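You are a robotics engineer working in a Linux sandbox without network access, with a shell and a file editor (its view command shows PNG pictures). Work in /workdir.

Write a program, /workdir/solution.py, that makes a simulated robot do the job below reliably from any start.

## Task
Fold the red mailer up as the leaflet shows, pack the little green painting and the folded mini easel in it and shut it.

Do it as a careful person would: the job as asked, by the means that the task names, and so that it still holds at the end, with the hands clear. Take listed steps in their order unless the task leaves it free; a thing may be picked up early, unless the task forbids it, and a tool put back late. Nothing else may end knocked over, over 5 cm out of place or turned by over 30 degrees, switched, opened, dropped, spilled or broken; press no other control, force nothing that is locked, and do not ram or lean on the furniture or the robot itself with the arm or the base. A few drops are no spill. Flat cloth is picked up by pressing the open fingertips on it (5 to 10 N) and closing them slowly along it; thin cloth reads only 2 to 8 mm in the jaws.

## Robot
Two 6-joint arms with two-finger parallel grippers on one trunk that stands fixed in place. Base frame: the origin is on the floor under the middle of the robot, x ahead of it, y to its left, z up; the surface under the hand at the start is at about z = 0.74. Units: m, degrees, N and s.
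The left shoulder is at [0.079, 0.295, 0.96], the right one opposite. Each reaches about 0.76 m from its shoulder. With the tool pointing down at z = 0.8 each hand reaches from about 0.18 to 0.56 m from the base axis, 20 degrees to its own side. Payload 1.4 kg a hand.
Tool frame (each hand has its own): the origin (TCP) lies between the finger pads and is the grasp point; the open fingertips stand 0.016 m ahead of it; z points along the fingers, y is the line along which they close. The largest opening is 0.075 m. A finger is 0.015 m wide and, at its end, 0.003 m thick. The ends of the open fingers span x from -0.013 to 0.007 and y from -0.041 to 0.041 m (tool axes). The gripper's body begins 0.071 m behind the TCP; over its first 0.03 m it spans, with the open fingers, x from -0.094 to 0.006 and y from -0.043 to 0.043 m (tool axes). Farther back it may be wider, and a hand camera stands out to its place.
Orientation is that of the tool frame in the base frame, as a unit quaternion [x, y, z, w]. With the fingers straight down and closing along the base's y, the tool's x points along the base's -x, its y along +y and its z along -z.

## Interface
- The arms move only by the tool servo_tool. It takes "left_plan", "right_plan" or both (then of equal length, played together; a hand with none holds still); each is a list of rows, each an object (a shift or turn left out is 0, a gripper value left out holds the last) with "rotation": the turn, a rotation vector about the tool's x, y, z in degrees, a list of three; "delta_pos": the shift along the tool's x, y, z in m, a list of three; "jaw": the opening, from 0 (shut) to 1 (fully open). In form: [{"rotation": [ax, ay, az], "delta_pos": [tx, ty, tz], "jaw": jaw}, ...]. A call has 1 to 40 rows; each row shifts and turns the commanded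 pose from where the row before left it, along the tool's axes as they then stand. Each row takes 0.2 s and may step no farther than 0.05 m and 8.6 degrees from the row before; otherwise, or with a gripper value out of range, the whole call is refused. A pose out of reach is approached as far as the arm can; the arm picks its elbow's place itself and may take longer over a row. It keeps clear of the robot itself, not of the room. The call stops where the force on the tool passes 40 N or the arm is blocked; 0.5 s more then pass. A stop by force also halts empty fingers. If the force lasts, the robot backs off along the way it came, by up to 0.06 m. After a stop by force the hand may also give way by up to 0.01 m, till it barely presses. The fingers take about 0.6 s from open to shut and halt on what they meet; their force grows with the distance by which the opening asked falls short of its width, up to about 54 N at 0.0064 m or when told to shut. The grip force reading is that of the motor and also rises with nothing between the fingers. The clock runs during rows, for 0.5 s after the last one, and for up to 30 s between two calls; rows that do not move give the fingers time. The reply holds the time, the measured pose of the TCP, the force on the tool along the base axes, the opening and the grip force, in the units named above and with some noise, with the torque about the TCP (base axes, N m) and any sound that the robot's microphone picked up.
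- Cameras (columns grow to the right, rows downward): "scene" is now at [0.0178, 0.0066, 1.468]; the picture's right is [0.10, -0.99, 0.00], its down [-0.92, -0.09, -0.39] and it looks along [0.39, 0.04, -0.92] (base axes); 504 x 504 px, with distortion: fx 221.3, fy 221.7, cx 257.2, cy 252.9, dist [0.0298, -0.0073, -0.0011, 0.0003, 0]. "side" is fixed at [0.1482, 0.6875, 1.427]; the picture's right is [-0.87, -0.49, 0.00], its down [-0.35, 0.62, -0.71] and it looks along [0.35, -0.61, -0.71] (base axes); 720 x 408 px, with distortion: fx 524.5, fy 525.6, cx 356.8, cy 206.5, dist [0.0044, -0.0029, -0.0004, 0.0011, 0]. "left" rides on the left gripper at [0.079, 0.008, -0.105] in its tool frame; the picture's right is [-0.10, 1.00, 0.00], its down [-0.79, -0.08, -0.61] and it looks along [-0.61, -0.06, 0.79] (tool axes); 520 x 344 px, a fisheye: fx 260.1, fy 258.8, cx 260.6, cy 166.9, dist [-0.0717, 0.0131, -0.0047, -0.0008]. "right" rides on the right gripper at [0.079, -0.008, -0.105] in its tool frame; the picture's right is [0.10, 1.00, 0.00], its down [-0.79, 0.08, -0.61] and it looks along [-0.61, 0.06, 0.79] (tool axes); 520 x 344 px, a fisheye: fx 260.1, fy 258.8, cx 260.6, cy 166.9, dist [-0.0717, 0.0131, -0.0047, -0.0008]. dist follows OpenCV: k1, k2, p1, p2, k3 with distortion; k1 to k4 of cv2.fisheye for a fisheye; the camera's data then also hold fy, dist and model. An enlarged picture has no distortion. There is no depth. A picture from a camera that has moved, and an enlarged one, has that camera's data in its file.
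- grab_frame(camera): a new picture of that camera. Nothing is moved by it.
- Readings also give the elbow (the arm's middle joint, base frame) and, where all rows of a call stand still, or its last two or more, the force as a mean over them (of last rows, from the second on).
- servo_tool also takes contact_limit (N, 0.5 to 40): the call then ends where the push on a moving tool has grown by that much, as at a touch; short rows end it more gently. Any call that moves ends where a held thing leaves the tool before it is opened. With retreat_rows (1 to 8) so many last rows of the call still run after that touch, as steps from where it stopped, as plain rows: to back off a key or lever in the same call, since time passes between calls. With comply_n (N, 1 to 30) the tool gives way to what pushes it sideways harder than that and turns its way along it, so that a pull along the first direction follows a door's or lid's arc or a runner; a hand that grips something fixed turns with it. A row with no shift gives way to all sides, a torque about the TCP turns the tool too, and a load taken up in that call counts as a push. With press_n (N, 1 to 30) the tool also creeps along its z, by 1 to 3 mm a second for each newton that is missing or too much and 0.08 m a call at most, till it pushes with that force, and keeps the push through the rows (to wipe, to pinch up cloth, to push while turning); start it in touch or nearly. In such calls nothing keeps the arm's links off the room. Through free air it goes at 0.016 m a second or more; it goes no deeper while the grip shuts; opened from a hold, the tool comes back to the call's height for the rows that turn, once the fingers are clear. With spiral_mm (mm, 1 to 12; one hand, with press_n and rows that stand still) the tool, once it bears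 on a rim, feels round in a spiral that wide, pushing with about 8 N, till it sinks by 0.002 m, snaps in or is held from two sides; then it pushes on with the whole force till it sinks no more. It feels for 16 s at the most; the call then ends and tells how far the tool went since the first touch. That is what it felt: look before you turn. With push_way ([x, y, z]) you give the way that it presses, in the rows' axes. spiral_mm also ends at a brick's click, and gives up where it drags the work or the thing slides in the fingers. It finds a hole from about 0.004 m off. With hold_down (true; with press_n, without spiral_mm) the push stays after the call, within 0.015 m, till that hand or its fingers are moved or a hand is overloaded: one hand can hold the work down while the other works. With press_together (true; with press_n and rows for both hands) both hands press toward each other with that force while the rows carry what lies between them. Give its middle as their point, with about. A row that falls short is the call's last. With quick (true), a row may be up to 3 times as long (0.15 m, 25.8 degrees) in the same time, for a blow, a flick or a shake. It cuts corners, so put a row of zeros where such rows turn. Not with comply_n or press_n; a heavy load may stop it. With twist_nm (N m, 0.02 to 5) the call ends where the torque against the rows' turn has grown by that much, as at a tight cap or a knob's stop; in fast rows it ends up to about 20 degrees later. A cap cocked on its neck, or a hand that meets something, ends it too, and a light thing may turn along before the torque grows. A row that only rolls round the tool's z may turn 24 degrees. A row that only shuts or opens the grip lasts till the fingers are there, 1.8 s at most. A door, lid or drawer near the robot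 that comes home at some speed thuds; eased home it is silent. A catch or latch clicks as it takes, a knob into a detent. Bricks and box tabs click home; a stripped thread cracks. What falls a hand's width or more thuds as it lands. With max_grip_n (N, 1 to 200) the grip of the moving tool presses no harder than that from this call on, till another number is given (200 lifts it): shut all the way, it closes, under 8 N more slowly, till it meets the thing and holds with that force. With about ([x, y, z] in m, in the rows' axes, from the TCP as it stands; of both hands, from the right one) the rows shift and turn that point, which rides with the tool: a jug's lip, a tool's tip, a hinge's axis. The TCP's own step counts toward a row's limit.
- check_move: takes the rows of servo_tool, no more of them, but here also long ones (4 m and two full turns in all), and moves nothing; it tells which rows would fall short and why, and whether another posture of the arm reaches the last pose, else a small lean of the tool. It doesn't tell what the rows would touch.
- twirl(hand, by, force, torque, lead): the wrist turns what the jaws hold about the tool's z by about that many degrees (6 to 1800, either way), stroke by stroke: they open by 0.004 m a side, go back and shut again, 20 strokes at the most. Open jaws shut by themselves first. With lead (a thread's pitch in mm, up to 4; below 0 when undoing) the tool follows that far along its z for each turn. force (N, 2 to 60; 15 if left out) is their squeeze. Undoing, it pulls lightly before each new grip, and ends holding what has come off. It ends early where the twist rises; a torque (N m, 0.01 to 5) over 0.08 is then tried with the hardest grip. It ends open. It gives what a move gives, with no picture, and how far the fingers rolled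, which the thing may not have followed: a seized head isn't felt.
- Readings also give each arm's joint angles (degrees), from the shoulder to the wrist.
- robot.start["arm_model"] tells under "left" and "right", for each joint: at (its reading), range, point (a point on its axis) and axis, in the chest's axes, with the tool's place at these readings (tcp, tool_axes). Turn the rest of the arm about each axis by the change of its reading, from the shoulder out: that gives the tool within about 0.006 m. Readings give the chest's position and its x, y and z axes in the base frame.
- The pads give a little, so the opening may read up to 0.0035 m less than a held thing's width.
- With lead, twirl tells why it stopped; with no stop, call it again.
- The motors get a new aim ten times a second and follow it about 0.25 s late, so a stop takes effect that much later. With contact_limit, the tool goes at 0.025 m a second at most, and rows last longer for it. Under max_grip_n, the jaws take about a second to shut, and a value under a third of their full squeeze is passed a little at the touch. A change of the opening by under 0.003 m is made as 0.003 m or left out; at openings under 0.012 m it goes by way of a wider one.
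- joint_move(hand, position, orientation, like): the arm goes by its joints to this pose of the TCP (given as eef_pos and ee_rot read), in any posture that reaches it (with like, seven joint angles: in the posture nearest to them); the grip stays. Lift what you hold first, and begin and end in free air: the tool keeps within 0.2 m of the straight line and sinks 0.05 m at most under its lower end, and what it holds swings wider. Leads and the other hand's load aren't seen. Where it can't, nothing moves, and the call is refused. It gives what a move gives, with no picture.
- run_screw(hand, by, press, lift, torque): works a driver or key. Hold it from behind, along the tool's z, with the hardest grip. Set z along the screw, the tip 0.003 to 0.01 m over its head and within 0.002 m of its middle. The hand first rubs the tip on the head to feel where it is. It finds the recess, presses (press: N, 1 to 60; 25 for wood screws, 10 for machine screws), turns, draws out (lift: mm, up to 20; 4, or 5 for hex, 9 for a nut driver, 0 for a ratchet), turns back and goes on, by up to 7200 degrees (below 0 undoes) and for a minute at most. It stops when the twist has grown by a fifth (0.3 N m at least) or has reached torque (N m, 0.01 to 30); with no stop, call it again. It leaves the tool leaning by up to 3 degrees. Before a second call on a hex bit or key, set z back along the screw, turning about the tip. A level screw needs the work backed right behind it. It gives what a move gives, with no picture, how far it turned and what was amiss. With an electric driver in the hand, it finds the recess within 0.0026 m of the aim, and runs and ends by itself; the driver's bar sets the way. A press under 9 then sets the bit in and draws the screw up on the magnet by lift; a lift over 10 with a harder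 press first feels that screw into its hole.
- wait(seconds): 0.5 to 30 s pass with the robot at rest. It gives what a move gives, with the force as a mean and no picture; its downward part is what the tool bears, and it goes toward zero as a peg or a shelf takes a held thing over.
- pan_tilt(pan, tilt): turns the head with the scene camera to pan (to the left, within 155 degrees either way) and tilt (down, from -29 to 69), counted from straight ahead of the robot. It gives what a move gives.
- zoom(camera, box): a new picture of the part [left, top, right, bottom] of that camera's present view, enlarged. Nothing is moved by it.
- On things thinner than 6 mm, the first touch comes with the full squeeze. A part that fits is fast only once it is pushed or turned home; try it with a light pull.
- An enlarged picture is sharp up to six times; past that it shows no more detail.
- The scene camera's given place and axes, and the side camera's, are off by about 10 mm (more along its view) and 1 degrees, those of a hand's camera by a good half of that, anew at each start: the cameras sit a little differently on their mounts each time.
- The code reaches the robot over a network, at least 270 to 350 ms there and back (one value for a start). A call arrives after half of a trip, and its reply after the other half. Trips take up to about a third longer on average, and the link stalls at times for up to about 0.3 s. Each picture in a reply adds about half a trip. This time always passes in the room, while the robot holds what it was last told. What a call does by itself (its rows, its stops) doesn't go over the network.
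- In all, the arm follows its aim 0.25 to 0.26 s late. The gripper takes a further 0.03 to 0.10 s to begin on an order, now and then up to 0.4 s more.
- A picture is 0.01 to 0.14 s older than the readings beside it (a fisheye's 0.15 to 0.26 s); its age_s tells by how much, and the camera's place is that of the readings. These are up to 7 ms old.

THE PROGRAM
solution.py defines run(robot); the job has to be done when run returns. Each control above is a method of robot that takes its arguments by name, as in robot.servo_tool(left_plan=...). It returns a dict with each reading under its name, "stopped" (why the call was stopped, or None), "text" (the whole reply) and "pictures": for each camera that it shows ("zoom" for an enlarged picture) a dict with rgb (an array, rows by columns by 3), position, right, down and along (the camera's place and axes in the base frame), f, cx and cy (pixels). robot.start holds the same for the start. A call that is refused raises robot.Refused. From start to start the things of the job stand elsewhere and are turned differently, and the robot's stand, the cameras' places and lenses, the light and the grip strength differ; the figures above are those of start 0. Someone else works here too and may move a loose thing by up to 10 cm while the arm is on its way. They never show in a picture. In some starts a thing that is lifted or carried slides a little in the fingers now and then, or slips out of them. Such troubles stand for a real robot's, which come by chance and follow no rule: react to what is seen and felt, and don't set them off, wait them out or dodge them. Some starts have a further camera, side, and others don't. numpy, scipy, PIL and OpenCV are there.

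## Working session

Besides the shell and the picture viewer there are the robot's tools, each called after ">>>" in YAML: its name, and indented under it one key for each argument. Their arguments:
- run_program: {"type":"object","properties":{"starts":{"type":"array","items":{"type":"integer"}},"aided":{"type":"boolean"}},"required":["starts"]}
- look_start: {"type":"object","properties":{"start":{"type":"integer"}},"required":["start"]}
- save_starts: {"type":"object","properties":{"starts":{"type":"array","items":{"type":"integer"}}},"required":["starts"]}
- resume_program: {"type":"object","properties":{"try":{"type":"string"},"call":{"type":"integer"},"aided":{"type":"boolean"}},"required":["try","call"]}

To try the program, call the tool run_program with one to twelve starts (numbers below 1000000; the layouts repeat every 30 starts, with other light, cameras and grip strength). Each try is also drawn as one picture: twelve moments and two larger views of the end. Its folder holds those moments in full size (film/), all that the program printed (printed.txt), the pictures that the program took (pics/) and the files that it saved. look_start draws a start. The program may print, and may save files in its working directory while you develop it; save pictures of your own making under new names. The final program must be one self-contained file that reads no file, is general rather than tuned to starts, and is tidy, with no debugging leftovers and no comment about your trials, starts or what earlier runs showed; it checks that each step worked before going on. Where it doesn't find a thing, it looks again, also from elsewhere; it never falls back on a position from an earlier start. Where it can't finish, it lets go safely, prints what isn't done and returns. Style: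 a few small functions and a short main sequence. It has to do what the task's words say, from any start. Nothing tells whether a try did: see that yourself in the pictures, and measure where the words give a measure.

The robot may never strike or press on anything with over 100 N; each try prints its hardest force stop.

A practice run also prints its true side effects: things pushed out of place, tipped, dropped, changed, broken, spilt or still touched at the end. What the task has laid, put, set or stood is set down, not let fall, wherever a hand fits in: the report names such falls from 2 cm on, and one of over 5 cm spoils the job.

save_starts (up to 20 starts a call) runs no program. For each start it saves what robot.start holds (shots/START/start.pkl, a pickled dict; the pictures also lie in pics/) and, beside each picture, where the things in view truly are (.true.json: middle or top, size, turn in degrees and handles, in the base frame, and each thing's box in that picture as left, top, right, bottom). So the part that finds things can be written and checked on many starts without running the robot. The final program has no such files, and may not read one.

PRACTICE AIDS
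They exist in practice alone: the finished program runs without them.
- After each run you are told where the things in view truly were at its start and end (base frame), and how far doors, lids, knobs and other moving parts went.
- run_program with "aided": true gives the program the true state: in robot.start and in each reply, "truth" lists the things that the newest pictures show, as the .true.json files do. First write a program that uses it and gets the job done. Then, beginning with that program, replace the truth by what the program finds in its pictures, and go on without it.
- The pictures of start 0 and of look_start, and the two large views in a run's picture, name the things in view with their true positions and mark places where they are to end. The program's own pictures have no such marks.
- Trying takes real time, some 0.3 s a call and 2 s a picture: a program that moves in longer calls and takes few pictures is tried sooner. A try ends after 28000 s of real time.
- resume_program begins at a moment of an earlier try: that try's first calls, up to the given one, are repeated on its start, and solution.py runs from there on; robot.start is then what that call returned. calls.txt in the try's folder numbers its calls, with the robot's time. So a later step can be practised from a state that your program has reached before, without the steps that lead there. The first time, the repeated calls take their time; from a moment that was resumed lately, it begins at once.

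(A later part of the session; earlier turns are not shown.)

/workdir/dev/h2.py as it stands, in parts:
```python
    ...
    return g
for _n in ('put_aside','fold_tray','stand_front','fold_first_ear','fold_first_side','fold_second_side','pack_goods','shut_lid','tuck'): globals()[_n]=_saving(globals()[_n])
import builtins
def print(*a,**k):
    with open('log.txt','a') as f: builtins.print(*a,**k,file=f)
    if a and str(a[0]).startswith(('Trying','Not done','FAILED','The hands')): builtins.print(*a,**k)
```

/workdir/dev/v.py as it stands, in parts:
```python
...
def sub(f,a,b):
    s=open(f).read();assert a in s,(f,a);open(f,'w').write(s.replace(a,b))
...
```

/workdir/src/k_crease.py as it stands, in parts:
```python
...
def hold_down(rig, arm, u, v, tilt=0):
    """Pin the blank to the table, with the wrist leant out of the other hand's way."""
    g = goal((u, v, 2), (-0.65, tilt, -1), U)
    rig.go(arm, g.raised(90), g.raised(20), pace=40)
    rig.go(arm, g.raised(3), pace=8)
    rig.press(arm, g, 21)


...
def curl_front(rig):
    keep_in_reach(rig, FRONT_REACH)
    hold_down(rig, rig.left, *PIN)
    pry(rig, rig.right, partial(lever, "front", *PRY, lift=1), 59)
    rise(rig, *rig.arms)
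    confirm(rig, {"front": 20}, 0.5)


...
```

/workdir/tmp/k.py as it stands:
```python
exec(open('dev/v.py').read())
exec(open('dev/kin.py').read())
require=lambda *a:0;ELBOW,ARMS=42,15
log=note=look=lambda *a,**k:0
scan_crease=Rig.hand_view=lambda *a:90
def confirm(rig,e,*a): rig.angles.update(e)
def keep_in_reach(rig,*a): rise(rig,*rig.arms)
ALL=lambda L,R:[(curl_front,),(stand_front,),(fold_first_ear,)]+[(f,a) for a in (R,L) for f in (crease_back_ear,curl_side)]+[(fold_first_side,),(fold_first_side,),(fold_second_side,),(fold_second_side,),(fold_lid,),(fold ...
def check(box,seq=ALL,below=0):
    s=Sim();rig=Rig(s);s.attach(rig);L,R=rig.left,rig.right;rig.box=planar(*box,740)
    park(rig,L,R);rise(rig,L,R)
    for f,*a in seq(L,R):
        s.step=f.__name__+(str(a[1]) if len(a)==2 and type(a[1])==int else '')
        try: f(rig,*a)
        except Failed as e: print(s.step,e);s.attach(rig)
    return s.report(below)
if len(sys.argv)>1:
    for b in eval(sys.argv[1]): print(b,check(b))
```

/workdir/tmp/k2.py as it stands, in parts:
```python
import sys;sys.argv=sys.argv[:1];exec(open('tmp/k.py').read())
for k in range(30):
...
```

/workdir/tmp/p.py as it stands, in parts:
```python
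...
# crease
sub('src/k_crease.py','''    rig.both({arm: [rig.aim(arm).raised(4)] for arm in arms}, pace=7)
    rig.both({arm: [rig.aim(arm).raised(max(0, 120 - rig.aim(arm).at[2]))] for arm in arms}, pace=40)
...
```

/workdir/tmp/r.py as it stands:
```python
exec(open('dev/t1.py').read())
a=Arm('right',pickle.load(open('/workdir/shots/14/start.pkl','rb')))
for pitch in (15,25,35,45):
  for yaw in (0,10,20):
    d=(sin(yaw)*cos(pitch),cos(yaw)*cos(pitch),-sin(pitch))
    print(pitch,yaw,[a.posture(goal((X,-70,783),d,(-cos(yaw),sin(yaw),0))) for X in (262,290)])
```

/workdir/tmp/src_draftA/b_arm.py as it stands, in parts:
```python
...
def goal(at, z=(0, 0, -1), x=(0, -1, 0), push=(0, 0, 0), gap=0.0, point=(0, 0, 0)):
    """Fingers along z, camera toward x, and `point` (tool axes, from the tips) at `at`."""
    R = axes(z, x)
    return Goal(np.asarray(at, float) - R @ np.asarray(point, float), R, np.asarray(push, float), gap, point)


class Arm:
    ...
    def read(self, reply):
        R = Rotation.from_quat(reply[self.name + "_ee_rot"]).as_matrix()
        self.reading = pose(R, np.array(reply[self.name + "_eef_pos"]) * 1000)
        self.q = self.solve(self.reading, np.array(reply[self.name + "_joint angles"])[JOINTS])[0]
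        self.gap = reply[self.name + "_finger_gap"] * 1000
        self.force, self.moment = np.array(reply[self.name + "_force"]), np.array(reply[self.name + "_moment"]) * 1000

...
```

```bash
cd /workdir; cat src/j_drag.py src/i_goods.py src/m_lid.py
```

```text
# ---------------------------------------------------------------- making room

REACH, FRONT_REACH = 412, 495    # how far off the mailer may lie: for all work, and for work on its front
ASIDE, FAR_ASIDE = 40, 105    # how far it is moved to the right, for the left hand to work clear of what stands there


def survey_table(rig):
    """See how far from the robot the table begins, and where it stops being free behind the blank."""
    park(rig, *rig.arms)
    grid = level_grid((500, WORK_PLACE[1, 3]), 380, 4)[:, 65:-65]
    rgb = rig.overhead(grid.mean((0, 1)), 380).plan(grid)
    bare = np.linalg.norm(tint(cv2.blur(rgb, (3, 3))) - rig.tints["scene"], axis=-1) < 0.1
    free = cv2.medianBlur(np.uint8(bare | (redness(rgb) > 0.1)), 7).mean(1) > 0.85
    blocked, middle = grid[~free, 0, 0], apply(rig.box, BLANK_MIDDLE)[0]
    rig.near = blocked[blocked < middle - 120].max(initial=rig.near)
    rig.far = blocked[blocked > middle + 120].min(initial=900)


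def work_place(rig, farthest=REACH, aside=0):
    """Where the mailer is to lie: within both hands' reach, and as far as can be on the free table."""
    place = pose(p=(0, -aside, 0)) @ WORK_PLACE
    place[0, 3] = np.clip(max(min(place[0, 3], rig.far - 300), rig.near + 108), 380, farthest)
    return place


def trail(box, handle, shift, turn):
    """The way to pull a point of the blank for it to trail toward a shift and turn, and what is left."""
    points, middle = [apply(box, handle)], apply(box, BLANK_MIDDLE)
    for _ in range(8):
        lever = np.cross(UP, points[-1] - middle)
        step = shift + np.radians(turn) * lever
        step /= max(1, np.linalg.norm(step) / 18)
        turned = lever @ step / (GYRATION ** 2 + lever @ lever)
        moved = step - turned * lever
        middle, shift, turn = middle + moved, shift - moved, turn - np.degrees(turned)
        points.append(points[-1] + step)
    return points, np.hypot(np.linalg.norm(shift), GYRATION * np.radians(turn))


def plan_drag(rig, shift, turn, weight):
    """The arm and the goals of the best pull within reach."""
    flat = [panel for name, panel in PANELS.items() if folded(rig.angles)[name][2, 2] > cos(15)]
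    handles = [BLANK_MIDDLE + CARD * UP + 25 * unit(shift) @ rig.box[:3, :3]]
    handles += [(*(panel.outline.min(0) + panel.outline.max(0)) / 2, CARD) for panel in flat]
    for share, pitch in ((1, 78), (1, 62), (0.5, 78), (0.5, 62)):
        ways = [trail(rig.box, handle, share * shift, share * turn) for handle in handles]
        for points, _ in sorted(ways, key=lambda way: way[1]):
            push = 3 * unit(points[-1] - points[0]) - weight * UP
            for arm in sorted(rig.arms, key=lambda arm: np.linalg.norm(points[-1] - arm.points[1])):
                goals = [reaching(point, pitch, arm.bearing(point), push=push) for point in points]
                if np.min(points, 0)[0] > rig.near + 30 and arm.reaches(goals[0].raised(70), goals[-1].raised(70), *goals):
                    return arm, goals
    raise Failed("the mailer lies out of reach")


def lies_at(rig, place, slack):
    return np.linalg.norm(np.r_[(place - rig.box)[:2, 3], wrap(yaw_of(place) - yaw_of(rig.box))] / (12, 16, 4)) < slack


def drag_blank(rig, place):
    """Slide the blank to its place under the fingertips: first along, then round."""
    weight, before = 8, np.inf
    for _ in range(20):
        park(rig, *rig.arms)
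        look(rig)
        if lies_at(rig, place, 1):
            return
        shift, turn = apply(place, BLANK_MIDDLE) - apply(rig.box, BLANK_MIDDLE), wrap(yaw_of(place) - yaw_of(rig.box))
        left = np.hypot(np.linalg.norm(shift), GYRATION * np.radians(turn))
        weight, before = min(14, weight + 2 * (left > 0.85 * before)), left
        arm, goals = plan_drag(rig, 1.25 * shift, 1.25 * turn * (np.linalg.norm(shift) < 70), weight)
        rig.fly({arm: goals[0].raised(70)})
        rig.play({arm: [goals[0].raised(6), replace(goals[0], push=-weight * UP)]}, 12)
        rig.play({arm: goals}, 20)
        log(f'{arm.name[0]}{weight}:{left:.0f}', end=' ')
        rig.play({arm: [goals[-1].raised(70)]}, 20)
    raise Failed("the mailer does not slide to where both hands can fold it")


def keep_in_reach(rig, farthest=REACH):
    place = work_place(rig, farthest, ASIDE)
    if not lies_at(rig, place, 2):
        drag_blank(rig, place)
    rise(rig, *rig.arms)


# ---------------------------------------------------------------- moving the goods

CARRY = 30.0


def reaching(at, pitch, heading, **more):
    """Fingers pitched down along a heading, with the camera under them and their lowest corner at `at`."""
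    z = cos(pitch) * cos(heading), cos(pitch) * sin(heading), -sin(pitch)
    return goal(at, z, -UP, point=(6, 0, 0), **more)


def locate(rig, item):
    """Where an item lies: seen from the head, first around where it was left, or else from the right hand."""
    arm = rig.right

    def views():
        if item.name in rig.left_at:
            yield "scene", rig.overhead(rig.left_at[item.name], 230), rig.left_at[item.name], 160
        yield "scene", rig.overhead((480, -190), 410), (480, -190), 410
        for heading in (30, 0, -30):
            centre = arm.points[0][:2] + 480 * np.array([cos(heading), sin(heading)])
            rig.fly({arm: reaching((*centre, TABLE + 260), 70, heading, gap=FULL_GAP)}, rest=2)
            yield arm.name, rig.hand_view(arm), centre, 240

    park(rig, arm)
    for camera, view, *square in views():
        place = item.find(view, rig.tints[camera], *square)
        if place is not None:
            return place
    raise Failed(f"the {item.name} is nowhere to be seen")


def hovering(arm, g):
    return replace(g, at=g.at + 70 * UP - 15 * unit((g.at - arm.points[0]) * [1, 1, 0]))


def plan_grasp(arm, item, place):
    """The squarest grip within reach on an item lying there, and how far short of its middle that is.

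    The best pitch is the one at which the hand will fit between the front wall and the lid."""
    radial = arm.bearing(place[:3, 3])
    along = radial + wrap(yaw_of(place) - radial, 180)
    shorts = [-hold * cos(along - yaw_of(place)) for hold in item.holds]
    ways = [(abs(askew) + 45 * rank + 15 * choice, askew, short, pitch)
            for askew in range(-50, 51, 10) for rank, short in enumerate(shorts)
            for choice, pitch in enumerate((np.interp(short, (-23, 0, 23, 34), (49, 53, 66, 73)), 55, 48, 65, 80))]
    for bend, (_, askew, short, pitch) in product((37, 27, 15), sorted(ways)):
        g = reaching(place[:3, 3] - short * np.array([cos(along), sin(along), 0]), pitch, along + askew, gap=FULL_GAP)
        if arm.reaches(g, hovering(arm, g), bend=bend):
            return g, short
    raise Failed(f"the {item.name} lies out of reach")


def descend(rig, arm, g):
    """Come down lightly on a goal, making up for how far aside the fingers are found above it."""
    rig.play({arm: [g.raised(42), g.raised(24)]}, 15)
    aside = (apply(arm.true_pose(), TIP) - g.at) * [1, 1, 0]
    rig.play({arm: [g.shifted(-aside).raised(5), g.shifted(-aside).pushing(-UP)]}, 10)
    log('down', aside[:2], apply(arm.true_pose(), TIP) - g.at, 'f', arm.force[2], end=' ')


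def pick(rig, item, place):
    """Take an item up in the right hand; gives the hand's pitch, and how far short of the middle it grips."""
    arm = rig.right
    for _ in range(3):
        rig.fly({arm: hovering(arm, plan_grasp(arm, item, place)[0])}, rest=2)
        expected, place = place, item.find(rig.hand_view(arm), rig.tints[arm.name], place[:3, 3], 130)
        require(place is not None, f"the {item.name} is no longer where it was")
        if np.linalg.norm((place - expected)[:3, 3]) < 15:
            break
    g, short = plan_grasp(arm, item, place)
    descend(rig, arm, g)
    rig.grip(arm, 0, 7)
    if arm.gap > 44:    # only sides that are parallel bear a hard squeeze
        rig.grip(arm, 0, 25)
    short += (g.at - apply(arm.true_pose(), TIP)) @ unit(g.R[:, 2] * [1, 1, 0])
    log(item.name, 'gap', arm.gap, 'short', short)
    rig.play({arm: [arm.goal.raised(CARRY)]}, 8)
    check_held(arm, item)
    return np.degrees(np.arcsin(-g.R[2, 2])), short


def check_held(arm, item):
    require(arm.gap > 15, f"the {item.name} is not in the hand")


def set_down(rig, arm, g):
    """Lower what the hand holds till it rests, and draw the fingers off it."""
    descend(rig, arm, g)
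    rig.grip(arm, arm.gap + 8)
    rig.play({arm: [arm.goal.backed(25), arm.goal.backed(25).raised(70)]}, 15)


def put_aside(rig, item, y):
    """Lay an item down on the right, out of the way of the folding."""
    arm = rig.right
    pitch, short = pick(rig, item, locate(rig, item))
    for x in max(400, rig.near + 75) + np.arange(0, 61, 15):
        g = reaching((x - short, y, TABLE), pitch, arm.bearing((x, y)))
        if arm.reaches(g):
            break
    rig.fly({arm: g.raised(CARRY)})
    check_held(arm, item)
    set_down(rig, arm, g)
    rig.left_at[item.name] = g.at


def corners_in_tray(rig, item):
    place = locate(rig, item)
    look(rig)
    corners = apply(inverse(rig.box) @ place, np.vstack(item.bars))[:, :2]
    log('corners', corners.min(0), corners.max(0))
    return corners


def nudge_painting(rig, arm):
    """Push the painting on to the right, farther than the gripping fingers had room for."""
    corners = corners_in_tray(rig, PAINTING)
    edge, v = corners[:, 0].mean() - 26, corners[:, 1].mean() - 4
    if -45 < edge < 3 and abs(v) < 25:
        path = ((edge - 12, v - 10, 80), (edge - 12, v, 7), (2, v, 7), (-8, v, 12), (-8, v - 18, 90))
        rig.travel({arm: reaching(path[0], 53, 90)})
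        rig.go(arm, *[reaching(at, 53, 90) for at in path[1:]], pace=12)


def pack(rig, item):
    """Lay an item in the tray, where neither the lid's wings nor its flap will come down on it."""
    arm, place = rig.right, locate(rig, item)
    pitch, short = pick(rig, item, place)

    def at(u, v, z):
        return reaching((u, min(v - short, v + 22), z), pitch, 90).moved(rig.box)

    if apply(inverse(rig.box), place[:3, 3])[0] > 150:    # stay low as long as can be, in case it slips
        look(rig)
        rig.fly({arm: at(160, -10, CARRY)})
        check_held(arm, item)
        rig.play({arm: [at(135, -10, 80), at(item.berth[0], -10, 77)]}, 25)
    else:
        rig.play({arm: [arm.goal.raised(80 - CARRY)]}, 15)
        rig.fly({arm: at(item.berth[0], -10, 77)})
    rig.left_at[item.name] = rig.box[:3, 3]
    check_held(arm, item)
    set_down(rig, arm, at(*item.berth, CARD))
    if item is PAINTING:
        nudge_painting(rig, arm)
    require((np.abs(corners_in_tray(rig, item) - (0, 8)) < (63, 56)).all(), f"the {item.name} does not lie in the mailer")


# ---------------------------------------------------------------- shutting the lid

def sideways(at, pitch, yaw=0, **more):
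    """Fingers that come in from the side, with the camera under them."""
    return goal(at, (-cos(pitch) * cos(yaw), cos(pitch) * sin(yaw), -sin(pitch)), -UP, **more)


def outside(panel, spot, off=0, **angles):
    """A point this far off the outer face of a part of the lid, and the way into that face."""
    at = on(panel, (*spot, -off), back=90, **angles)
    return at, on(panel, (*spot, 1 - off), back=90, **angles) - at


def pinch_lid(rig, arm):
    """Hold the upright lid by its edge, with the wing still flat."""
    g = sideways((66, 57, 105), 30, gap=40)
    rig.travel({arm: g.backed(95)})
    rig.go(arm, g, pace=15)
    rig.go(arm, g.opened(0), rest=2)
    rig.go(arm, g.opened(0).pushing(-8 * UP))
    require(1 < arm.gap < 5, "the lid is not between the fingers")


def pinch_wing(rig, arm):
    """Fold a wing flat on the lid with one finger, and end pinching both with the other behind."""
    def at(angle, off=1):
        point, inward = outside("right wing", (np.interp(angle, (90, 170), (116, 106)), 169), off, wing=angle)
        gap = min(62, 66 - point[1]) if angle > 90 else 56
        return sideways(point, 26, push=3 * inward * (angle < 130 and off == 1), gap=gap, point=(0, gap / 2 + 1, 0))

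    first, pinch = rig.angles[arm.name + " wing"], sideways((61, 54, 105), 22)
    rig.travel({arm: at(first, 18).backed(35)})
    rig.go(arm, at(first, 18), *map(at, np.arange(150, first - 15, -15)[::-1]), pinch, pinch.pushing(-10 * UP), rest=2)
    require(3 < arm.gap < 9, f"the {arm.name} wing is not folded onto the lid")
    rig.angles[arm.name + " wing"] = 172


def let_go_lid(rig, arm):
    rig.grip(arm, 20)
    rig.go(arm, rig.aim(arm).raised(0), sideways((66, 30, 107), 24, gap=FULL_GAP), pace=12)
    rig.go(arm, sideways((150, 30, 140), 30, gap=FULL_GAP), pace=20)
    rig.angles[arm.name + " wing"] = min(rig.angles[arm.name + " wing"], 103)
    look(rig)


def hold_top(rig, arm):
    """Bear on the top of a side wall, clear of the lid's way."""
    g = goal((81, -12, 62), (-sin(50), 0, -cos(50)))
    rig.travel({arm: g.backed(40).raised(30)})
    rig.go(arm, g.raised(10), g, pace=8)
    rig.press(arm, g, 18)


def let_go_top(rig, arm):
    rig.go(arm, rig.aim(arm).raised(4), rig.aim(arm).raised(4).backed(40), pace=8)


def guide(rig, arm, *goals):
    """Go through the goals one by one, making up for how far the fingers trailed at the last."""
    lead = np.zeros(3)
    for g in goals:
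        rig.go(arm, g.shifted(lead), pace=8)
        lead = np.clip(lead - 0.8 * (rig.tip(arm) - g.at), -15, 15)


def lid_hand(at, lean, gap, finger, push, pitch=45):
    R = spin(U * lean)
    return goal(at, R @ (-cos(pitch), 0, -sin(pitch)), R @ -UP, push, gap, (6, finger * gap / 2, 0))


def by_flap(flap, force, off=0):
    """A finger behind the flap. The hand lies flat, since its wrist then gives least to a sideways push."""
    point, inward = outside("flap", (-15, 263), off, flap=flap)
    return lid_hand(point, np.interp(flap, (20, 116), (5, -14)), 58, 1, force * inward, 25)


def by_both(lid):
    """One finger on the lid, and the other keeping the flap bent in."""
    low, in_flap = outside("flap", (-15, 259), lid=lid, flap=116)
    high, in_lid = outside("lid", (-15, np.interp(lid, (5, 60), (200, 185))), lid=lid)
    span = high - low
    g = lid_hand(high, np.degrees(np.arctan2(span[2], span[1])), np.linalg.norm(span), -1, 5 * in_flap + 3 * in_lid,
                 np.interp(lid, (0, 55), (25, 45)))
    return replace(g, contact=(6, 0, 0))


def by_lid(lid, force):
    point, inward = outside("lid", (-15, 185), lid=lid)
    return lid_hand(point, 3, 62, -1, force * inward)


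def fold_flap(rig, arm):
    """Bend the tuck flap in past square, and end with one finger on it and the other behind the lid."""
    look(rig, {"flap": rig.angles["flap"]})
    rest = max(rig.angles["flap"], 0)
    first = by_flap(rest / 3, 0, 20)
    rig.travel({arm: first.shifted(130 * U)})
    rig.go(arm, first, pace=30)
    rig.go(arm, *[by_flap(a, np.interp(a, (60, 116), (9, 6)) * ramp(a, rest - 1, 1.8 * rest + 10))
                  for a in np.linspace(rest / 3, 116, 10)], pace=5)
    guide(rig, arm, by_both(0), by_both(0))
    require(np.linalg.norm(rig.tip(arm) - by_both(0).at) < 14, "the tuck flap does not bend")
    confirm(rig, {"flap": 112})


def tuck(rig, arm):
    """Bring the lid down with the flap bent in behind the front wall, and press it home."""
    other = rig.other(arm)
    rig.angles.update(lid=90, flap=90)
    guide(rig, arm, *map(by_both, (5, 17, 30, 42, 52, 60, 66, 70)))
    rig.go(arm, by_lid(71, 6), pace=6)
    let_go_top(rig, other)
    rig.go(arm, by_lid(90, 15), pace=6)
    rise(rig, arm)
    rise(rig, other)


def open_lid(rig, arm):
    """Stand a lid that has sprung halfway open upright again."""
    def at(lid, u=45):
        return goal(on("lid", (u, 231, 38), back=90, lid=lid), (-cos(35), 0, -sin(35)))

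    first = min(rig.angles["lid"], 55) + 8
    hold_top(rig, rig.other(arm))
    rig.travel({arm: at(first, 130)})
    rig.go(arm, *map(at, np.linspace(first, -12, 8)), rest=2)
    rig.go(arm, at(15), at(15, 130), pace=20)
    rise(rig, *rig.arms)
    look(rig, {"lid": 0})
    require(rig.angles["lid"] < 12, "the lid does not open again")


def press_lid(rig, arm):
    rig.travel({arm: by_lid(70, 0).raised(40)})
    rig.go(arm, by_lid(70, 0), by_lid(90, 20), pace=6)
    rise(rig, arm)


def fold_lid(rig):
    """Fold the wings and the tuck flap in, and bring the lid down."""
    left, right = rig.left, rig.right
    if rig.angles["lid"] > 12:
        open_lid(rig, right)
    straighten_tray(rig, right)
    if rig.angles["left wing"] < 45:
        pinch_lid(rig, left)
        pinch_wing(rig, right)
        let_go_lid(rig, left)
        pinch_wing(rig, left)
        let_go_lid(rig, right)
    else:
        hold_top(rig, right)
        pinch_wing(rig, left)
        let_go_top(rig, right)
        rise(rig, right)
        rig.angles.update(lid=3, flap=52)
    fold_flap(rig, right)
    let_go_lid(rig, left)
    hold_top(rig, left)
    tuck(rig, right)


def check_shut(rig):
    """Look from above that nothing sticks out, and from the side that the lid stays down."""
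    confirm(rig, {"flap": 90, "left wing": 90, "right wing": 90})
    rig.travel({rig.right: sideways((200, 0, 110), 40, gap=FULL_GAP)})
    rig.go(rig.right, rig.aim(rig.right), rest=2)
    rig.angles["lid"] = scan_crease(rig.hand_view(rig.right), rig.box, rig.angles, "lid")
    log('lid', rig.angles["lid"])
    require(rig.angles["lid"] > 87, "the lid does not stay shut")


def shut_lid(rig):
    rise(rig, *rig.arms)
    look(rig)
    if rig.angles["lid"] > 70:
        press_lid(rig, rig.right)
    else:
        fold_lid(rig)
    check_shut(rig)
```

```bash
cd /workdir; cat dev/kin.py; cat dev/v.py | head -40; cat dev/harness.py; cat dev/r.py; cat dev/it.py
```

```text
class Sim:
    """kinematics only: records margins of the commanded path"""
    class Refused(Exception): pass
    def __init__(s):
        s.start=pickle.load(open('/workdir/shots/14/start.pkl','rb'));s.M={};s.step=''
    def attach(s,rig):
        s.rig=rig;s.cmd={a.name:a.command for a in rig.arms};s.q={a.name:a.solve(a.command,a.aimed)[0] for a in rig.arms}
    def put(s,k,v,at=None):
        k=s.step,k
        if v<s.M.get(k,(1e9,))[0]: s.M[k]=v,at
    def reply(s):
        r={'stopped':None,'text':''}
        for a in s.rig.arms:
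            q=a.aimed-a.offsets;T=a.chain(q)[0];h=a.name
            r.update({h+'_eef_pos':T[:3,3]/1000,h+'_ee_rot':Rotation.from_matrix(T[:3,:3]).as_quat(),h+'_joint angles':np.insert(q,2,0),h+'_finger_gap':a.goal.gap/1000,h+'_force':np.zeros(3),h+'_moment':np.zeros(3)})
        return r
    def wait(s,**k): return s.reply()
    joint_move=wait
    def servo_tool(s,left_plan=None,right_plan=None,**k):
        t=np.linspace(0,1,9)[:,None];r=np.repeat([62,62,50,50],9);P=dict(left=left_plan,right=right_plan);at=None
        for i in range(len(left_plan or right_plan)):
            for a in s.rig.arms:
                h=a.name
                if not P[h] or 'rotation' not in P[h][i]: continue
                w=P[h][i];s.cmd[h]=s.cmd[h]@pose(spin(w['rotation']),np.array(w['delta_pos'])*1000);q0=s.q[h];q=s.q[h]=a.solve(s.cmd[h],s.q[h])[0]
                at=tuple(int(x) for x in apply(inverse(s.rig.box)@s.cmd[h],TIP));m=np.abs(q-a.limits).min(0)
                s.put(h[0]+'J%d'%(JOINTS[m.argmin()]+1),m.min()-4,at);s.put(h[0]+'elbow',q[2]-ELBOW,at)
                s.put(h[0]+'stand',np.linalg.norm(((s.cmd[h]@a.mount)[[0,2],3]-STAND_EDGE).clip(0))-75,at)
                s.put(h[0]+'row',min(8.3-np.linalg.norm(w['rotation']),49-1000*np.linalg.norm(w['delta_pos']),25-np.abs(q-q0).max()),at)
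            Q=[np.vstack([p[i]*(1-t)+p[i+1]*t for i in (1,2,3,4)]) for p in [a.chain(s.q[a.name])[2] for a in s.rig.arms]]
            s.put('arms',(np.linalg.norm(Q[0][:,None]-Q[1][None],axis=2)-r[:,None]-r[None]).min()-ARMS,at)
        return s.reply()
    def report(s,below=0): return ' '.join('%s.%s=%.0f%s'%(*k,v[0],str(v[1]).replace(' ','')) for k,v in s.M.items() if v[0]<below)
ELBOW,ARMS=37,5
import pickle,json,glob,sys,time,re
for f in sorted(glob.glob('/workdir/src/*.py')): exec(compile(open(f).read(),f,'exec'))
np.set_printoptions(precision=1,suppress=True,linewidth=200)
def shot(k):
    st=pickle.load(open(f'/workdir/shots/{k}/start.pkl','rb'));T={}
    for f in glob.glob(f'/workdir/shots/{k}/pics/*.true.json'):
        t=json.load(open(f));t=t.get('things',t) if isinstance(t,dict) else t
        T.update({x['name']:x for x in t})
    return st,T
def show(ims,cols,out='/workdir/tmp/a.png'):
    ims=[np.clip(i,0,255).astype('u1') for i in ims];ims+=[ims[0]*0]*(-len(ims)%cols)
    cv2.imwrite(out,np.vstack([np.hstack(ims[i:i+cols]) for i in range(0,len(ims),cols)])[...,::-1])
def label(im,t):
    im=np.ascontiguousarray(np.clip(im,0,255).astype('u1'));cv2.putText(im,str(t),(3,14),0,.5,(0,0,255),1);return im
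def pic(f):
    d=json.load(open(f[:-4]+'.json'));d=d.get('camera',d) if isinstance(d.get('camera'),dict) else d;d['rgb']=cv2.imread(f)[...,::-1];return d
def overlay(v,box,angles,k=1):
    im=cv2.resize(v.rgb,None,fx=k,fy=k).clip(0,255).astype('u1')
    for T,p in zip(panel_poses(box,angles),PANELS.values()):
        o=np.vstack([np.linspace(a,b,6) for a,b in panel_sides(p)])
        cv2.polylines(im,[np.int32(((v.pixels(apply(T,np.insert(o,2,1.4,1)))+.5)*k-.5)*16)],True,(0,255,255),1,cv2.LINE_AA,4)
    return im
FLAT=dict.fromkeys(CREASES,0.)
def sub(f,a,b):
    s=open(f).read();assert a in s,(f,a);open(f,'w').write(s.replace(a,b))
def old_rig(k,t):
    class R: start=shot(k%30)[0]
    rig=Rig(R);rig.nominal={a.name:a.mount for a in rig.arms}
    S=pickle.load(open(sorted(glob.glob(f'/workdir/tmp/s2_{t}_*'))[-1],'rb'));vars(rig).update(S[0])
    for a,v in zip(rig.arms,S[1]): vars(a).update(v)
    return rig
def hand_pic(rig,f):
    a=rig.right if 'right' in f else rig.left;v=View(pic(f))
    q=a.solve(v.pose@inverse(rig.nominal[a.name]),np.array((0,40,100,45,90,0.)))[0];v.pose=a.true_pose(q)@a.mount;return v
def cut(f,a,b,new):
    s=open(f).read();i=s.index(a);j=s.index(b,i) if b else len(s);open(f,'w').write(s[:i]+new+s[j:])
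import pickle,glob,os
np.set_printoptions(precision=1,suppress=True,linewidth=200)
TN={'front wall':'front','back wall':'back','lid':'lid','tuck flap':'flap'}
def tname(n):
    n=n[11:];return TN.get(n) or n.replace(' wall top',' top').replace(' wall','').replace('lid wing','wing')
def short(n): return ''.join(w[0] for w in n.split()) if ' ' in n else n
def truth_of(r):
    t=r.get('truth') or []
    if isinstance(t,dict): t=t.get('things',t)
    return {x['name']:x for x in t}
_play=Rig.play
def _p(s,*a,**k):
    n=len(s.heard)
    try: return _play(s,*a,**k)
    finally:
        for l in s.heard[n:].split('\n'):
            if any(w in l.lower() for w in('reach','stopped in','click','thud','sound','heard','crack','left the')): print('   >>',l[:170])
Rig.play=_p
_take=Rig.take;FMAX={}
def _t(s,r):
    _take(s,r)
    for a in s.arms: a.moment=np.array(r.get(a.name+'_moment',[0,0,0]))*1000;FMAX[a.name[0]]=max(FMAX.get(a.name[0],0),np.linalg.norm(a.force))
    return r
Rig.take=_t
SEEN={}
def real(rig): return type(rig.robot).__name__!='Sim'
def zoom_at(rig,cam,at=(0,20,50),r=190):
    p=rig.cams[cam];C=np.array([p['right'],p['down'],p['along']])@(apply(rig.box,at)-np.array(p['position'])*1000)
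    c=C[:2]/C[2]*p['f']+[p['cx'],p['cy']];w=r*p['f']/C[2];h=w*(1 if cam=='scene' else .7)
    return rig.robot.zoom(camera=cam,box=[c[0]-w,c[1]-h,c[0]+w,c[1]+h])
def true_state(rig,reply=None):
    if not real(rig):
        B=rig.robot.body('base');return planar(*B[:2,3],np.degrees(np.arctan2(B[1,0],B[0,0])),740),rig.robot.angles(),0
    T=truth_of(reply or rig.robot.wait(seconds=.5));m=T.get('red mailer')
    A={tname(n):t['now'] for n,t in T.items() if 'now' in t and 'red' in n}
    for w in ('front','back'):
        e=T.get('red mailer right %s ear'%w) or T.get('red mailer left %s ear'%w)
        if w not in A and e:
            x=np.array(e['axis']);x=x*np.sign(x[2]) if abs(x[2])>.1 else None
            if x is not None: A[w]=np.degrees(np.arctan2(x[2],x@rig.box[:3,1]*(1 if w=='back' else -1)))
    return (planar(*np.array(m['centre'][:2])*1000,m['yaw'],740) if m else rig.box),A,m and m['tilt']
def note(rig,tag,cam=None,**k):
    hs=' '.join('%s%s f%s g%.1f m%.0f'%(a.name[0].upper(),(rig.tip(a)-rig.aim(a).at).round().astype(int),(rig.box[:3,:3].T@a.force*[a.side,1,1]).round().astype(int),a.gap,rig.box[:3,0]@getattr(a,'moment',UP)) for a in rig.arms)
    if not real(rig): return rig.robot.note(tag+(' '+hs if tag[-1]=='*' else ''))
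    r=None
    for c in (cam or '').split(): r=zoom_at(rig,c,**k) if c in('scene','side') else rig.robot.grab_frame(camera=c)
    B,A,tilt=true_state(rig,r);D=inverse(rig.box)@(getattr(rig,'W',np.eye(4)) if tilt is not None else np.eye(4))@B
    print(tag,'| box %.0f %.0f y%.0f t%s |'%(*D[:2,3],unspin(D[:3,:3])[2],tilt),' '.join('%s=%.0f'%(short(n),A[n]) for n in CREASES if n in A and abs(A[n]-SEEN.get(n,0))>(.6 if n in("front","back") else 1.5) and not SEEN.update({n:A[n]})),'|',hs)
def true_look(rig):
    B,A,_=true_state(rig,zoom_at(rig,'scene') if real(rig) else None);rig.box=B;rig.angles.update(A)
def save(rig,tag=''):
    if not real(rig): return
    r=rig.robot.wait(seconds=.5)
    pickle.dump(({k:v for k,v in vars(rig).items() if k not in('robot','left','right','arms','go')},[dict(vars(a),goal=vars(a.goal)) for a in rig.arms]),open('/workdir/tmp/s2_%s_%s.pkl'%(r['t'],r['right_eef_pos'][0]),'wb'));open('saved.txt','a').write('SAVED %s %s\n'%(tag,r['t']))
def load(robot):
    st=dict(robot.start);s0=pickle.load(open('/workdir/shots/14/start.pkl','rb'))
    class R: start={**s0,**st,**({'pictures':s0['pictures']} if st['t'] else {})}
    rig=Rig(R);rig.robot=robot
    if not real(rig): look(rig);return rig
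    if st['t']==0: rig.cams=st['pictures'];return rig
    f=min(sorted(glob.glob('/workdir/tmp/s[t2]_*.pkl'),key=os.path.getmtime)[::-1],key=lambda f:abs(float(f.split('_')[1])-st['t'])+1000*abs(float(f.split('_')[2][:-4])-st['right_eef_pos'][0]))
    S=pickle.load(open(f,'rb'))
    if 'st_' in f:
        rig.box=pose(S['B'][:3,:3],S['B'][:3,3]*1000);rig.cams={'scene':S['sc'],'side':S['side']}
        for a in rig.arms: a.offsets=np.degrees(S['dq'][a.name]);a.shift=S['db'][a.name]*1000;a.anchor();T=S['cmd'][a.name];a.command=pose(T[:3,:3],T[:3,3]*1000)
    else:
        vars(rig).update(S[0])
        for a,v in zip(rig.arms,S[1]): a.effort=1.;vars(a).update(v);a.goal=Goal(**a.goal)
    return rig
def log(*a,**k): print(*[round(float(x),2) if isinstance(x,(float,np.floating)) else x for x in a],**k)
def true_look(rig,tag=''):
    if not real(rig):
        B,A,_=true_state(rig);rig.box=B;rig.angles.update(A);return
    z=rig.robot.zoom;got=[]
    class P:
        def zoom(s,**k): got.append(z(**k));return got[-1]
    rob,rig.robot=rig.robot,P();v=rig.overhead(apply(rig.box,(0,130,0)),275);rig.robot=rob
    B,A,tilt=true_state(rig,got[0]);before=rig.box,dict(rig.angles)
    if tilt is not None: rig.box=rig.W@B
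    rig.angles.update(A);rig.looks=getattr(rig,'looks',0)+1
    v.rgb=v.rgb.astype('u1');pickle.dump((tag,vars(v),before,(rig.box,dict(rig.angles),tilt),[vars(a) for a in rig.arms if 0],[a.true_pose() for a in rig.arms]),open('look_%02d.pkl'%rig.looks,'wb'))
    D=inverse(before[0])@rig.box
    print(tag,'| box %.0f %.0f y%.0f t%s |'%(*D[:2,3],yaw_of(D),tilt),' '.join('%s=%.0f'%(short(n),A[n]) for n in A if abs(A[n]-before[1][n])>2.5),'| g %.1f %.1f f %.0f %.0f'%(rig.right.gap,rig.left.gap,FMAX.pop('r',0),FMAX.pop('l',0)))
def resumed(robot):
    rig=load(robot);t=robot.start['t']
    tag=[l.split()[1] for f in sorted(glob.glob('/workdir/runs/*/saved.txt')) for l in open(f) if abs(float(l.split()[-1])-t)<.25][-1]
    return rig,tag
def traced(rig,cam=None,arm=None):
    go=rig.go
    def g(a,*k,**kw):
        go(a,*k,**kw)
        if arm in(None,a): note(rig,'.',cam)
    rig.go=g
_cit=corners_in_tray
def corners_in_tray(rig,item):
    c=_cit(rig,item);T=truth_of(rig.robot.wait(seconds=.5));m=T.get('red mailer')
    for n,t in T.items():
        if m and ('painting' in n or 'easel' in n) and 'centre' in t:
            B=planar(*np.array(m['centre'][:2])*1000,m['yaw'],740);p=apply(inverse(B),np.array(t['centre'])*1000)
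            if np.abs(p).max()<120: print('     true',n,p,'yaw %.0f'%wrap(t['yaw']-m['yaw'],90),'tilt',t.get('tilt'))
    return c
```

```bash
cd /workdir; ls runs | tail -30; for d in runs/109*; do echo == $d; cat $d/log.txt | cut -c1-190 | head -70; done 2>&1 | head -120
```

```text
101_start38
102_start38
103_start60
103_start62
103_start63
103_start65
103_start69
103_start70
103_start81
103_start86
104_start61
104_start64
104_start65
104_start69
104_start70
104_start71
104_start74
104_start77
104_start79
104_start81
104_start83
104_start86
105_start14
106_start14
107_start14
108_start14
109_start65
109_start74
109_start79
109_start83
== runs/109_start65
down [-3.3 -2.2] [-0.5 -0.2 -0.6] f 26.3 painting gap 51.7 short -0.78
down [-3.4  0.6] [ 0.2 -0.2 -0.8] f 4.6 down [-1.5  0.4] [-0.8  0.4 -1.1] f 0.4 easel gap 0.0 short 22.3
Trying again: the easel is not in the hand.
#3 attempt -0 -0 y0    | g 75 75 f 29 4
down [-1.4 -1.1] [-1.8 -0.8 -2.1] f 6.5 easel gap 47.2 short 22.16
down [-3.1  1.3] [-0.9 -0.5 -1.6] f 7.2 l8:227 r8:136 r8:89 l8:46 r8:29 l8:15    pre  | R[5 -4 1] f[3 -12 13] g0.0 L[1 -3 -1] f[3 1 24] g0.0
   pried front=6 | R[-4 29 -9] f[1 -2 1] g0.0 L[1 -3 -1] f[3 1 24] g0.0
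#13 curl_front 0 1 y0    | g 0 0 f 18 26
Trying again: the mailer's front panel is not folded.
#14 attempt -0 0 y0    | g 75 75 f 1 1
   pre  | R[4 -1 1] f[2 -9 9] g0.0 L[1 -3 -1] f[2 1 23] g0.0
   pried front=51 | R[5 -1 -4] f[2 -9 1] g0.0 L[1 -3 -1] f[3 1 24] g0.0
#15 curl_front 0 0 y0  front=23  | g 0 0 f 13 25
   >> stopped in row 4 (right hand): the force on the tool passed its limit at 40 N (the readings are from after the stop); the commanded pose is now the measured one
Trying again: stopped in row 4 (right hand): the force on the tool passed its limit at 40 N (the readings are from after the stop); the commanded pose is now the measured one.
#16 attempt 1 2 y-0    | g 73 73 f 2 27
   >> stopped in row 5 (right hand): the force on the tool passed its limit at 49 N (the readings are from after the stop); the commanded pose is now the measured one
Not done: folding the mailer, packing the painting and the easel, shutting the lid, because stopped in row 5 (right hand): the force on the tool passed its limit at 49 N (the readings are fr
== runs/109_start74
down [-3.1 -0.4] [ 0.7  1.3 -1. ] f 1.7 painting gap 51.6 short -1.42
down [-2.7  1.9] [-0.  -0.8 -1.2] f 0.9 down [-1.6  1.8] [-2.6 -1.1 -1.5] f 0.5 easel gap 47.4 short 24.58
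down [-4.6  1.1] [ 0.6 -0.1 -1.5] f 1.3 r8:25 l8:15    pre  | R[6 -5 0] f[6 -12 16] g0.0 L[3 -4 -2] f[3 2 24] g0.0
   >> stopped in row 4 (left hand): the force on the tool passed its limit at 40 N (the readings are from after the stop); the commanded pose is now the measured onet: 311.5
   pried front=7 | R[-2 29 -8] f[1 -2 0] g0.0 L[1 -2 -1] f[4 2 25] g0.0
#8 curl_front 1 3 y1  front=7  | g 0 0 f 21 26
Trying again: the mailer's front panel is not folded.
#9 attempt 0 -0 y-0    | g 75 75 f 2 1
   pre  | R[6 -4 1] f[3 -12 11] g0.0 L[2 -4 -2] f[3 0 25] g0.0
   pried front=53 | R[6 0 -3] f[2 -8 2] g0.0 L[2 -4 -2] f[3 1 26] g0.0
#10 curl_front 0 0 y0  front=25  | g 0 0 f 16 26
   >> stopped in row 5 (right hand): the force on the tool passed its limit at 59 N (the readings are from after the stop); the commanded pose is now the measured one
Trying again: stopped in row 5 (right hand): the force on the tool passed its limit at 59 N (the readings are from after the stop); the commanded pose is now the measured one.
   >> right hand out of reach, approached as far as the arm can: row 2 (row 2: the arm would meet the robot's body; short by 0.011 m and 0.0 degrees)
#11 attempt 1 2 y-0    | g 73 73 f 3 28
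   >> stopped in row 5 (right hand): the force on the tool passed its limit at 40 N (the readings are from after the stop); the commanded pose is now the measured one
Not done: folding the mailer, packing the painting and the easel, shutting the lid, because stopped in row 5 (right hand): the force on the tool passed its limit at 40 N (the readings are fr
== runs/109_start79
down [-2.6 -1.7] [-1.5 -0.1 -0.7] f 10.0 painting gap 51.7 short -0.31
down [-2.7  2.4] [ 4.7 -2.5  3.1] f 12.3 down [-0.5  0.7] [-2.6 -0.3 -2.1] f 4.1 easel gap 50.6 short 22.03
down [-2.3  1.6] [ 2.1 -0.1 -0.9] f 0.5 l8:109 r8:52 l8:29    pre  | R[6 -2 -3] f[1 -12 1] g0.0 L[2 -2 0] f[4 1 25] g0.0
   >> stopped in row 12 (left hand): the force on the tool passed its limit at 40 N (the readings are from after the stop); the commanded pose is now the measured onet: 336.7
   pried front=6 | R[-1 21 -6] f[1 -1 1] g0.0 L[1 -4 0] f[4 2 25] g0.0
#9 curl_front 1 -0 y0  front=6  | g 0 0 f 13 26
Trying again: the mailer's front panel is not folded.
#10 attempt -0 -0 y0    | g 75 75 f 1 1
   pre  | R[6 -2 -4] f[1 -14 -1] g0.0 L[2 -4 0] f[3 0 24] g0.0
   pried front=49 | R[6 -1 -4] f[2 -9 2] g0.0 L[2 -4 0] f[4 1 25] g0.0
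#11 curl_front 0 0 y0  front=23  | g 0 0 f 14 26
   136 136 front=138 rfe=-6 lfe=-6 | R[2 -5 -4] f[2 -6 8] g0.0 L[3 -2 0] f[5 -2 25] g0.0
   140 140 front=142 rfe=-14 lfe=-14 | R[2 -5 -4] f[3 -7 10] g0.0 L[3 -2 0] f[6 -1 26] g0.0
   144 146 front=146 rfe=-26 lfe=-26 | R[2 -6 -5] f[1 -7 16] g0.0 L[3 -2 0] f[6 -2 26] g0.0
   148 150 front=151 rfe=-45 lfe=-45 | R[2 -7 -6] f[4 -8 19] g0.0 L[3 -2 0] f[6 -2 27] g0.0
   152 159 front=158 rfe=-68 lfe=-68 | R[3 -7 -9] f[0 -3 14] g0.0 L[3 -2 0] f[6 -2 27] g0.0
   rel front=95 rfe=-40 lfe=-40 | R[1 0 -1] f[-2 1 0] g0.0 L[2 -2 0] f[5 -1 27] g0.0
#12 stand_front 1 1 y-0    lfe:-20/-40 rfe:-20/-40 | g 0 0 f 21 28
   pinched front=91 rfe=172 | R[8 0 -3] f[8 -1 2] g5.6 L[2 -6 0] f[5 1 27] g0.0
   rel front=88 rfe=97 | R[0 2 -1] f[-1 0 -1] g38.5 L[2 -6 0] f[4 0 26] g0.0
#13 fold_first_ear 0 1 y0  front=87 rfe=98  lfe:-20/-40 | g 38 0 f 8 27
   pre  | R[-1 -6 -1] f[9 -1 11] g0.0 L[1 -1 -2] f[3 -6 22] g0.0
   pried rbe=45 | R[2 -5 -2] f[7 -5 4] g0.0 L[1 -1 -2] f[3 -5 20] g0.0
#14 crease_back_ear 5 7 y-0  rbe=90  lfe:-20/-40 | g 0 0 f 14 26
   pre rbe=92 | R[-3 0 -2] f[9 -2 3] g0.0 L[3 -6 -1] f[5 -2 28] g0.0
   pried rt=17 ri=29 | R[1 0 -2] f[7 -2 4] g0.0 L[3 -6 -1] f[5 -2 28] g0.0
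#15 curl_side 0 0 y0  ri=15  lfe:-20/-40 | g 0 0 f 10 29
   pre  | R[3 -3 -4] f[3 -7 25] g0.0 L[0 -4 0] f[7 -4 11] g0.0
   pried lbe=42 | R[3 -2 -3] f[3 -6 24] g0.0 L[2 -3 -3] f[8 -3 4] g0.0
#16 crease_back_ear -2 4 y0  lbe=91  lfe:-20/-40 | g 0 0 f 27 16
   pre rt=4 ri=11 lbe=91 | R[4 -6 -3] f[5 -2 28] g0.0 L[-3 2 -2] f[9 -1 3] g0.0
   pried lt=18 li=28 | R[4 -6 -3] f[5 -1 28] g0.0 L[0 2 -1] f[7 -3 2] g0.0
#17 curl_side -0 0 y-0  li=14  lfe:-20/-40 | g 0 0 f 29 9
   drawn back=92 lid=-5 lt=4 | R[3 -2 -4] f[1 -1 10] g0.0 L[1 -2 1] f[7 -3 27] g0.0
#18 ease_back_wall 1 0 y-1 * back=92  lfe:-20/-40 | g 0 10 f 11 29
   ease 92 li=10 | R[3 -3 -6] f[0 0 4] g0.0 L[1 -2 -1] f[3 -7 18] g10.4
#19 ease_back_wall -0 0 y-0 * rbe=97  lfe:-20/-40 | g 0 10 f 3 18
   ease 89 rbe=87 | R[3 -4 -7] f[0 2 3] g0.0 L[1 -2 -1] f[2 -6 17] g10.4
#20 ease_back_wall 0 0 y-0 *   lfe:-20/-40 | g 0 10 f 3 17
   ease 86 back=91 | R[3 -6 -8] f[-1 -1 3] g0.0 L[1 -2 -1] f[1 -6 16] g10.4
#21 ease_back_wall 0 0 y-0 *   lfe:-20/-40 | g 0 10 f 3 17
   ease 84 back=90 | R[4 -7 -9] f[0 -1 3] g0.0 L[1 -2 -1] f[2 -5 16] g10.4
   clamped  | R[5 -7 -9] f[0 -2 1] g0.0 L[2 -2 -3] f[4 -10 24] g2.2
#22 clamp_back_wall 0 2 y-1    lfe:-20/-40 | g 0 2 f 3 26
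   alone lid=-1 rbe=84 | R[-1 2 1] f[0 -3 0] g0.0 L[1 -2 -3] f[3 -6 23] g2.2
   raised front=87 rbe=91 ro=80 rt=9 ri=17 | R[-2 -2 1] f[0 2 -1] g50.0 L[1 -2 -3] f[2 -5 22] g2.2
   rolled rfe=90 ro=90 rt=70 ri=111 | R[-1 3 1] f[-2 4 3] g8.5 L[1 -1 -3] f[3 -3 23] g2.2
   >> heard: click, click
   stroke front=88 rt=81 ri=100 | R[0 0 -4] f[0 2 7] g9.4 L[1 -1 -3] f[2 -5 23] g2.2
#23 slide_tray -1 1 y0    lfe:-20/-40 | g 9 20 f 25 23
   pinched front=91 rt=93 ri=87 lfe=5 | R[6 -5 -3] f[4 3 3] g8.6 L[1 -2 0] f[7 1 4] g2.2
   rel lfe=18 | R[5 -6 -3] f[0 1 2] g8.6 L[-1 3 2] f[0 1 -2] g38.9
Trying again: the left front ear does not fold.
#24 attempt 3 1 y0    | g 74 74 f 5 8
#25 slide_tray 4 2 y0    | g 9 20 f 10 3
   pinched lfe=172 | R[6 -1 -2] f[4 1 5] g8.6 L[6 2 0] f[8 1 7] g4.9
   rel lfe=97 | R[5 -1 -2] f[2 1 5] g8.6 L[-1 2 1] f[0 -1 -1] g38.9
   raised lo=78 lt=11 li=17 | R[5 -1 -2] f[2 0 6] g8.6 L[-4 -1 0] f[3 -2 2] g50.2
   rolled front=89 back=88 lfe=90 lo=90 lt=78 li=102 | R[4 -1 -1] f[1 2 6] g8.6 L[-4 3 2] f[-4 2 3] g8.5
   >> heard: click, click
   stroke back=89 lt=82 li=98 | R[4 -1 -2] f[1 0 5] g8.6 L[-3 0 -6] f[-1 1 7] g9.4
#26 slide_tray 1 0 y0    | g 9 5 f 9 28
#27 fold_second_side -0 -0 y0    | g 20 5 f 2 2
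== runs/109_start83
down [-1.6 -0.2] [ 0.1 -0.4 -0.5] f 2.9 painting gap 51.7 short -0.52
down [-2.3  2.7] [ 1.2 -0.9 -0.8] f 1.3 down [-1.7 -0.1] [-0.7 -1.1 -1. ] f 0.5 easel gap 47.3 short -22.94
down [-3.6 -0.4] [ 3.5 -0.9 -1.1] f 1.0 l8:308 r10:279 l12:256 r14:235 l14:213 r14:175 r14:121 l14:95 r14:45 l14:23 r14:10    pre  | R[3 1 2] f[4 -10 12] g0.0 L[4 -4 -2] f[4 2 26] g0.0
   pried front=4 | R[-2 29 -9] f[1 -2 1] g0.0 L[3 -3 -1] f[4 1 25] g0.0
#17 curl_front 1 1 y0    | g 0 0 f 16 27
Trying again: the mailer's front panel is not folded.
#18 attempt 0 0 y-0    | g 75 75 f 1 0
   pre  | R[4 -4 1] f[5 -12 16] g0.0 L[5 -5 -1] f[4 2 26] g0.0
   pried front=49 | R[5 -1 -4] f[1 -9 2] g0.0 L[5 -5 -1] f[4 1 26] g0.0
#19 curl_front 1 0 y0  front=22  | g 0 0 f 20 26
   >> right hand out of reach, approached as far as the arm can: row 3 (row 3: the arm would meet the robot's body; short by 0.023 m and 0.0 degrees)
Trying again: a hand cannot get where it should.
#20 attempt -3 0 y-0    | g 73 73 f 3 28
   >> right hand out of reach, approached as far as the arm can: row 3 (row 3: the arm would meet the robot's body; short by 0.024 m and 0.0 degrees)
Not done: folding the mailer, packing the painting and the easel, shutting the lid, because a hand cannot get where it should.
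```

```bash
cd /workdir; python3 - <<'E'
exec(open('dev/v.py').read().replace("for f in sorted(glob.glob('/workdir/src/*.py'))","for f in []").replace("np.set_print","#").replace("FLAT=","#"))
f='src/k_crease.py'
sub(f,'hold_down(rig, rig.left, *PIN)','hold_down(rig, rig.left, 5, 10, -0.25)')
sub(f,'"front", *PRY, lift=1','"front", -25, 0.6, lift=1')
sub(f,'''    g = goal((u, v, 2), (-0.65, tilt, -1), U)
''','''    g = goal((u, v, 2), (-0.65, max(tilt, (rig.box[0, 3] + v - 500) / 250), -1), U)
''')
f='tmp/k.py'
sub(f,"[(curl_front,),(stand_front,),(fold_first_ear,)]+[(f,a) for a in (R,L) for f in (crease_back_ear,curl_side)]","[(curl_front,),(stand_front,)]+[(f,a) for f in (fold_front_ear,fold_back_ear,curl_side) for a in (R,L)]")
sub(f,"def check(","FRONT=lambda L,R:ALL(L,R)[:4]\ndef check(")
sub(f,"print(b,check(b))","print(b,check(b,eval(sys.argv[2]) if len(sys.argv)>2 else ALL))")
sub('dev/h2.py',"'fold_first_ear',","'fold_front_ear',")
E
python3 tmp/k.py "[(370,-30,-91),(420,-30,-91)]"; python3 tmp/k.py "[(450,-30,-91),(470,-30,-91),(495,-30,-91),(505,-45,-91)]" FRONT; grep -n "WORK_PLACE =" src/*
```

```text
(370, -30, -91) fold_front_ear.rJ4=-0(99,-92,16) fold_first_side.lstand=-5(-99,-21,-19) fold_second_side.lstand=-0(-96,-15,-13)
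(420, -30, -91) 
(450, -30, -91) 
(470, -30, -91) 
(495, -30, -91) fold_front_ear.lelbow=-0(10,4,127)
(505, -45, -91) curl_front.lelbow=-1(-4,9,127) fold_front_ear.lelbow=-8(10,3,122)
src/h_survey.py:11:WORK_PLACE = planar(395, 10, -91, TABLE)
```

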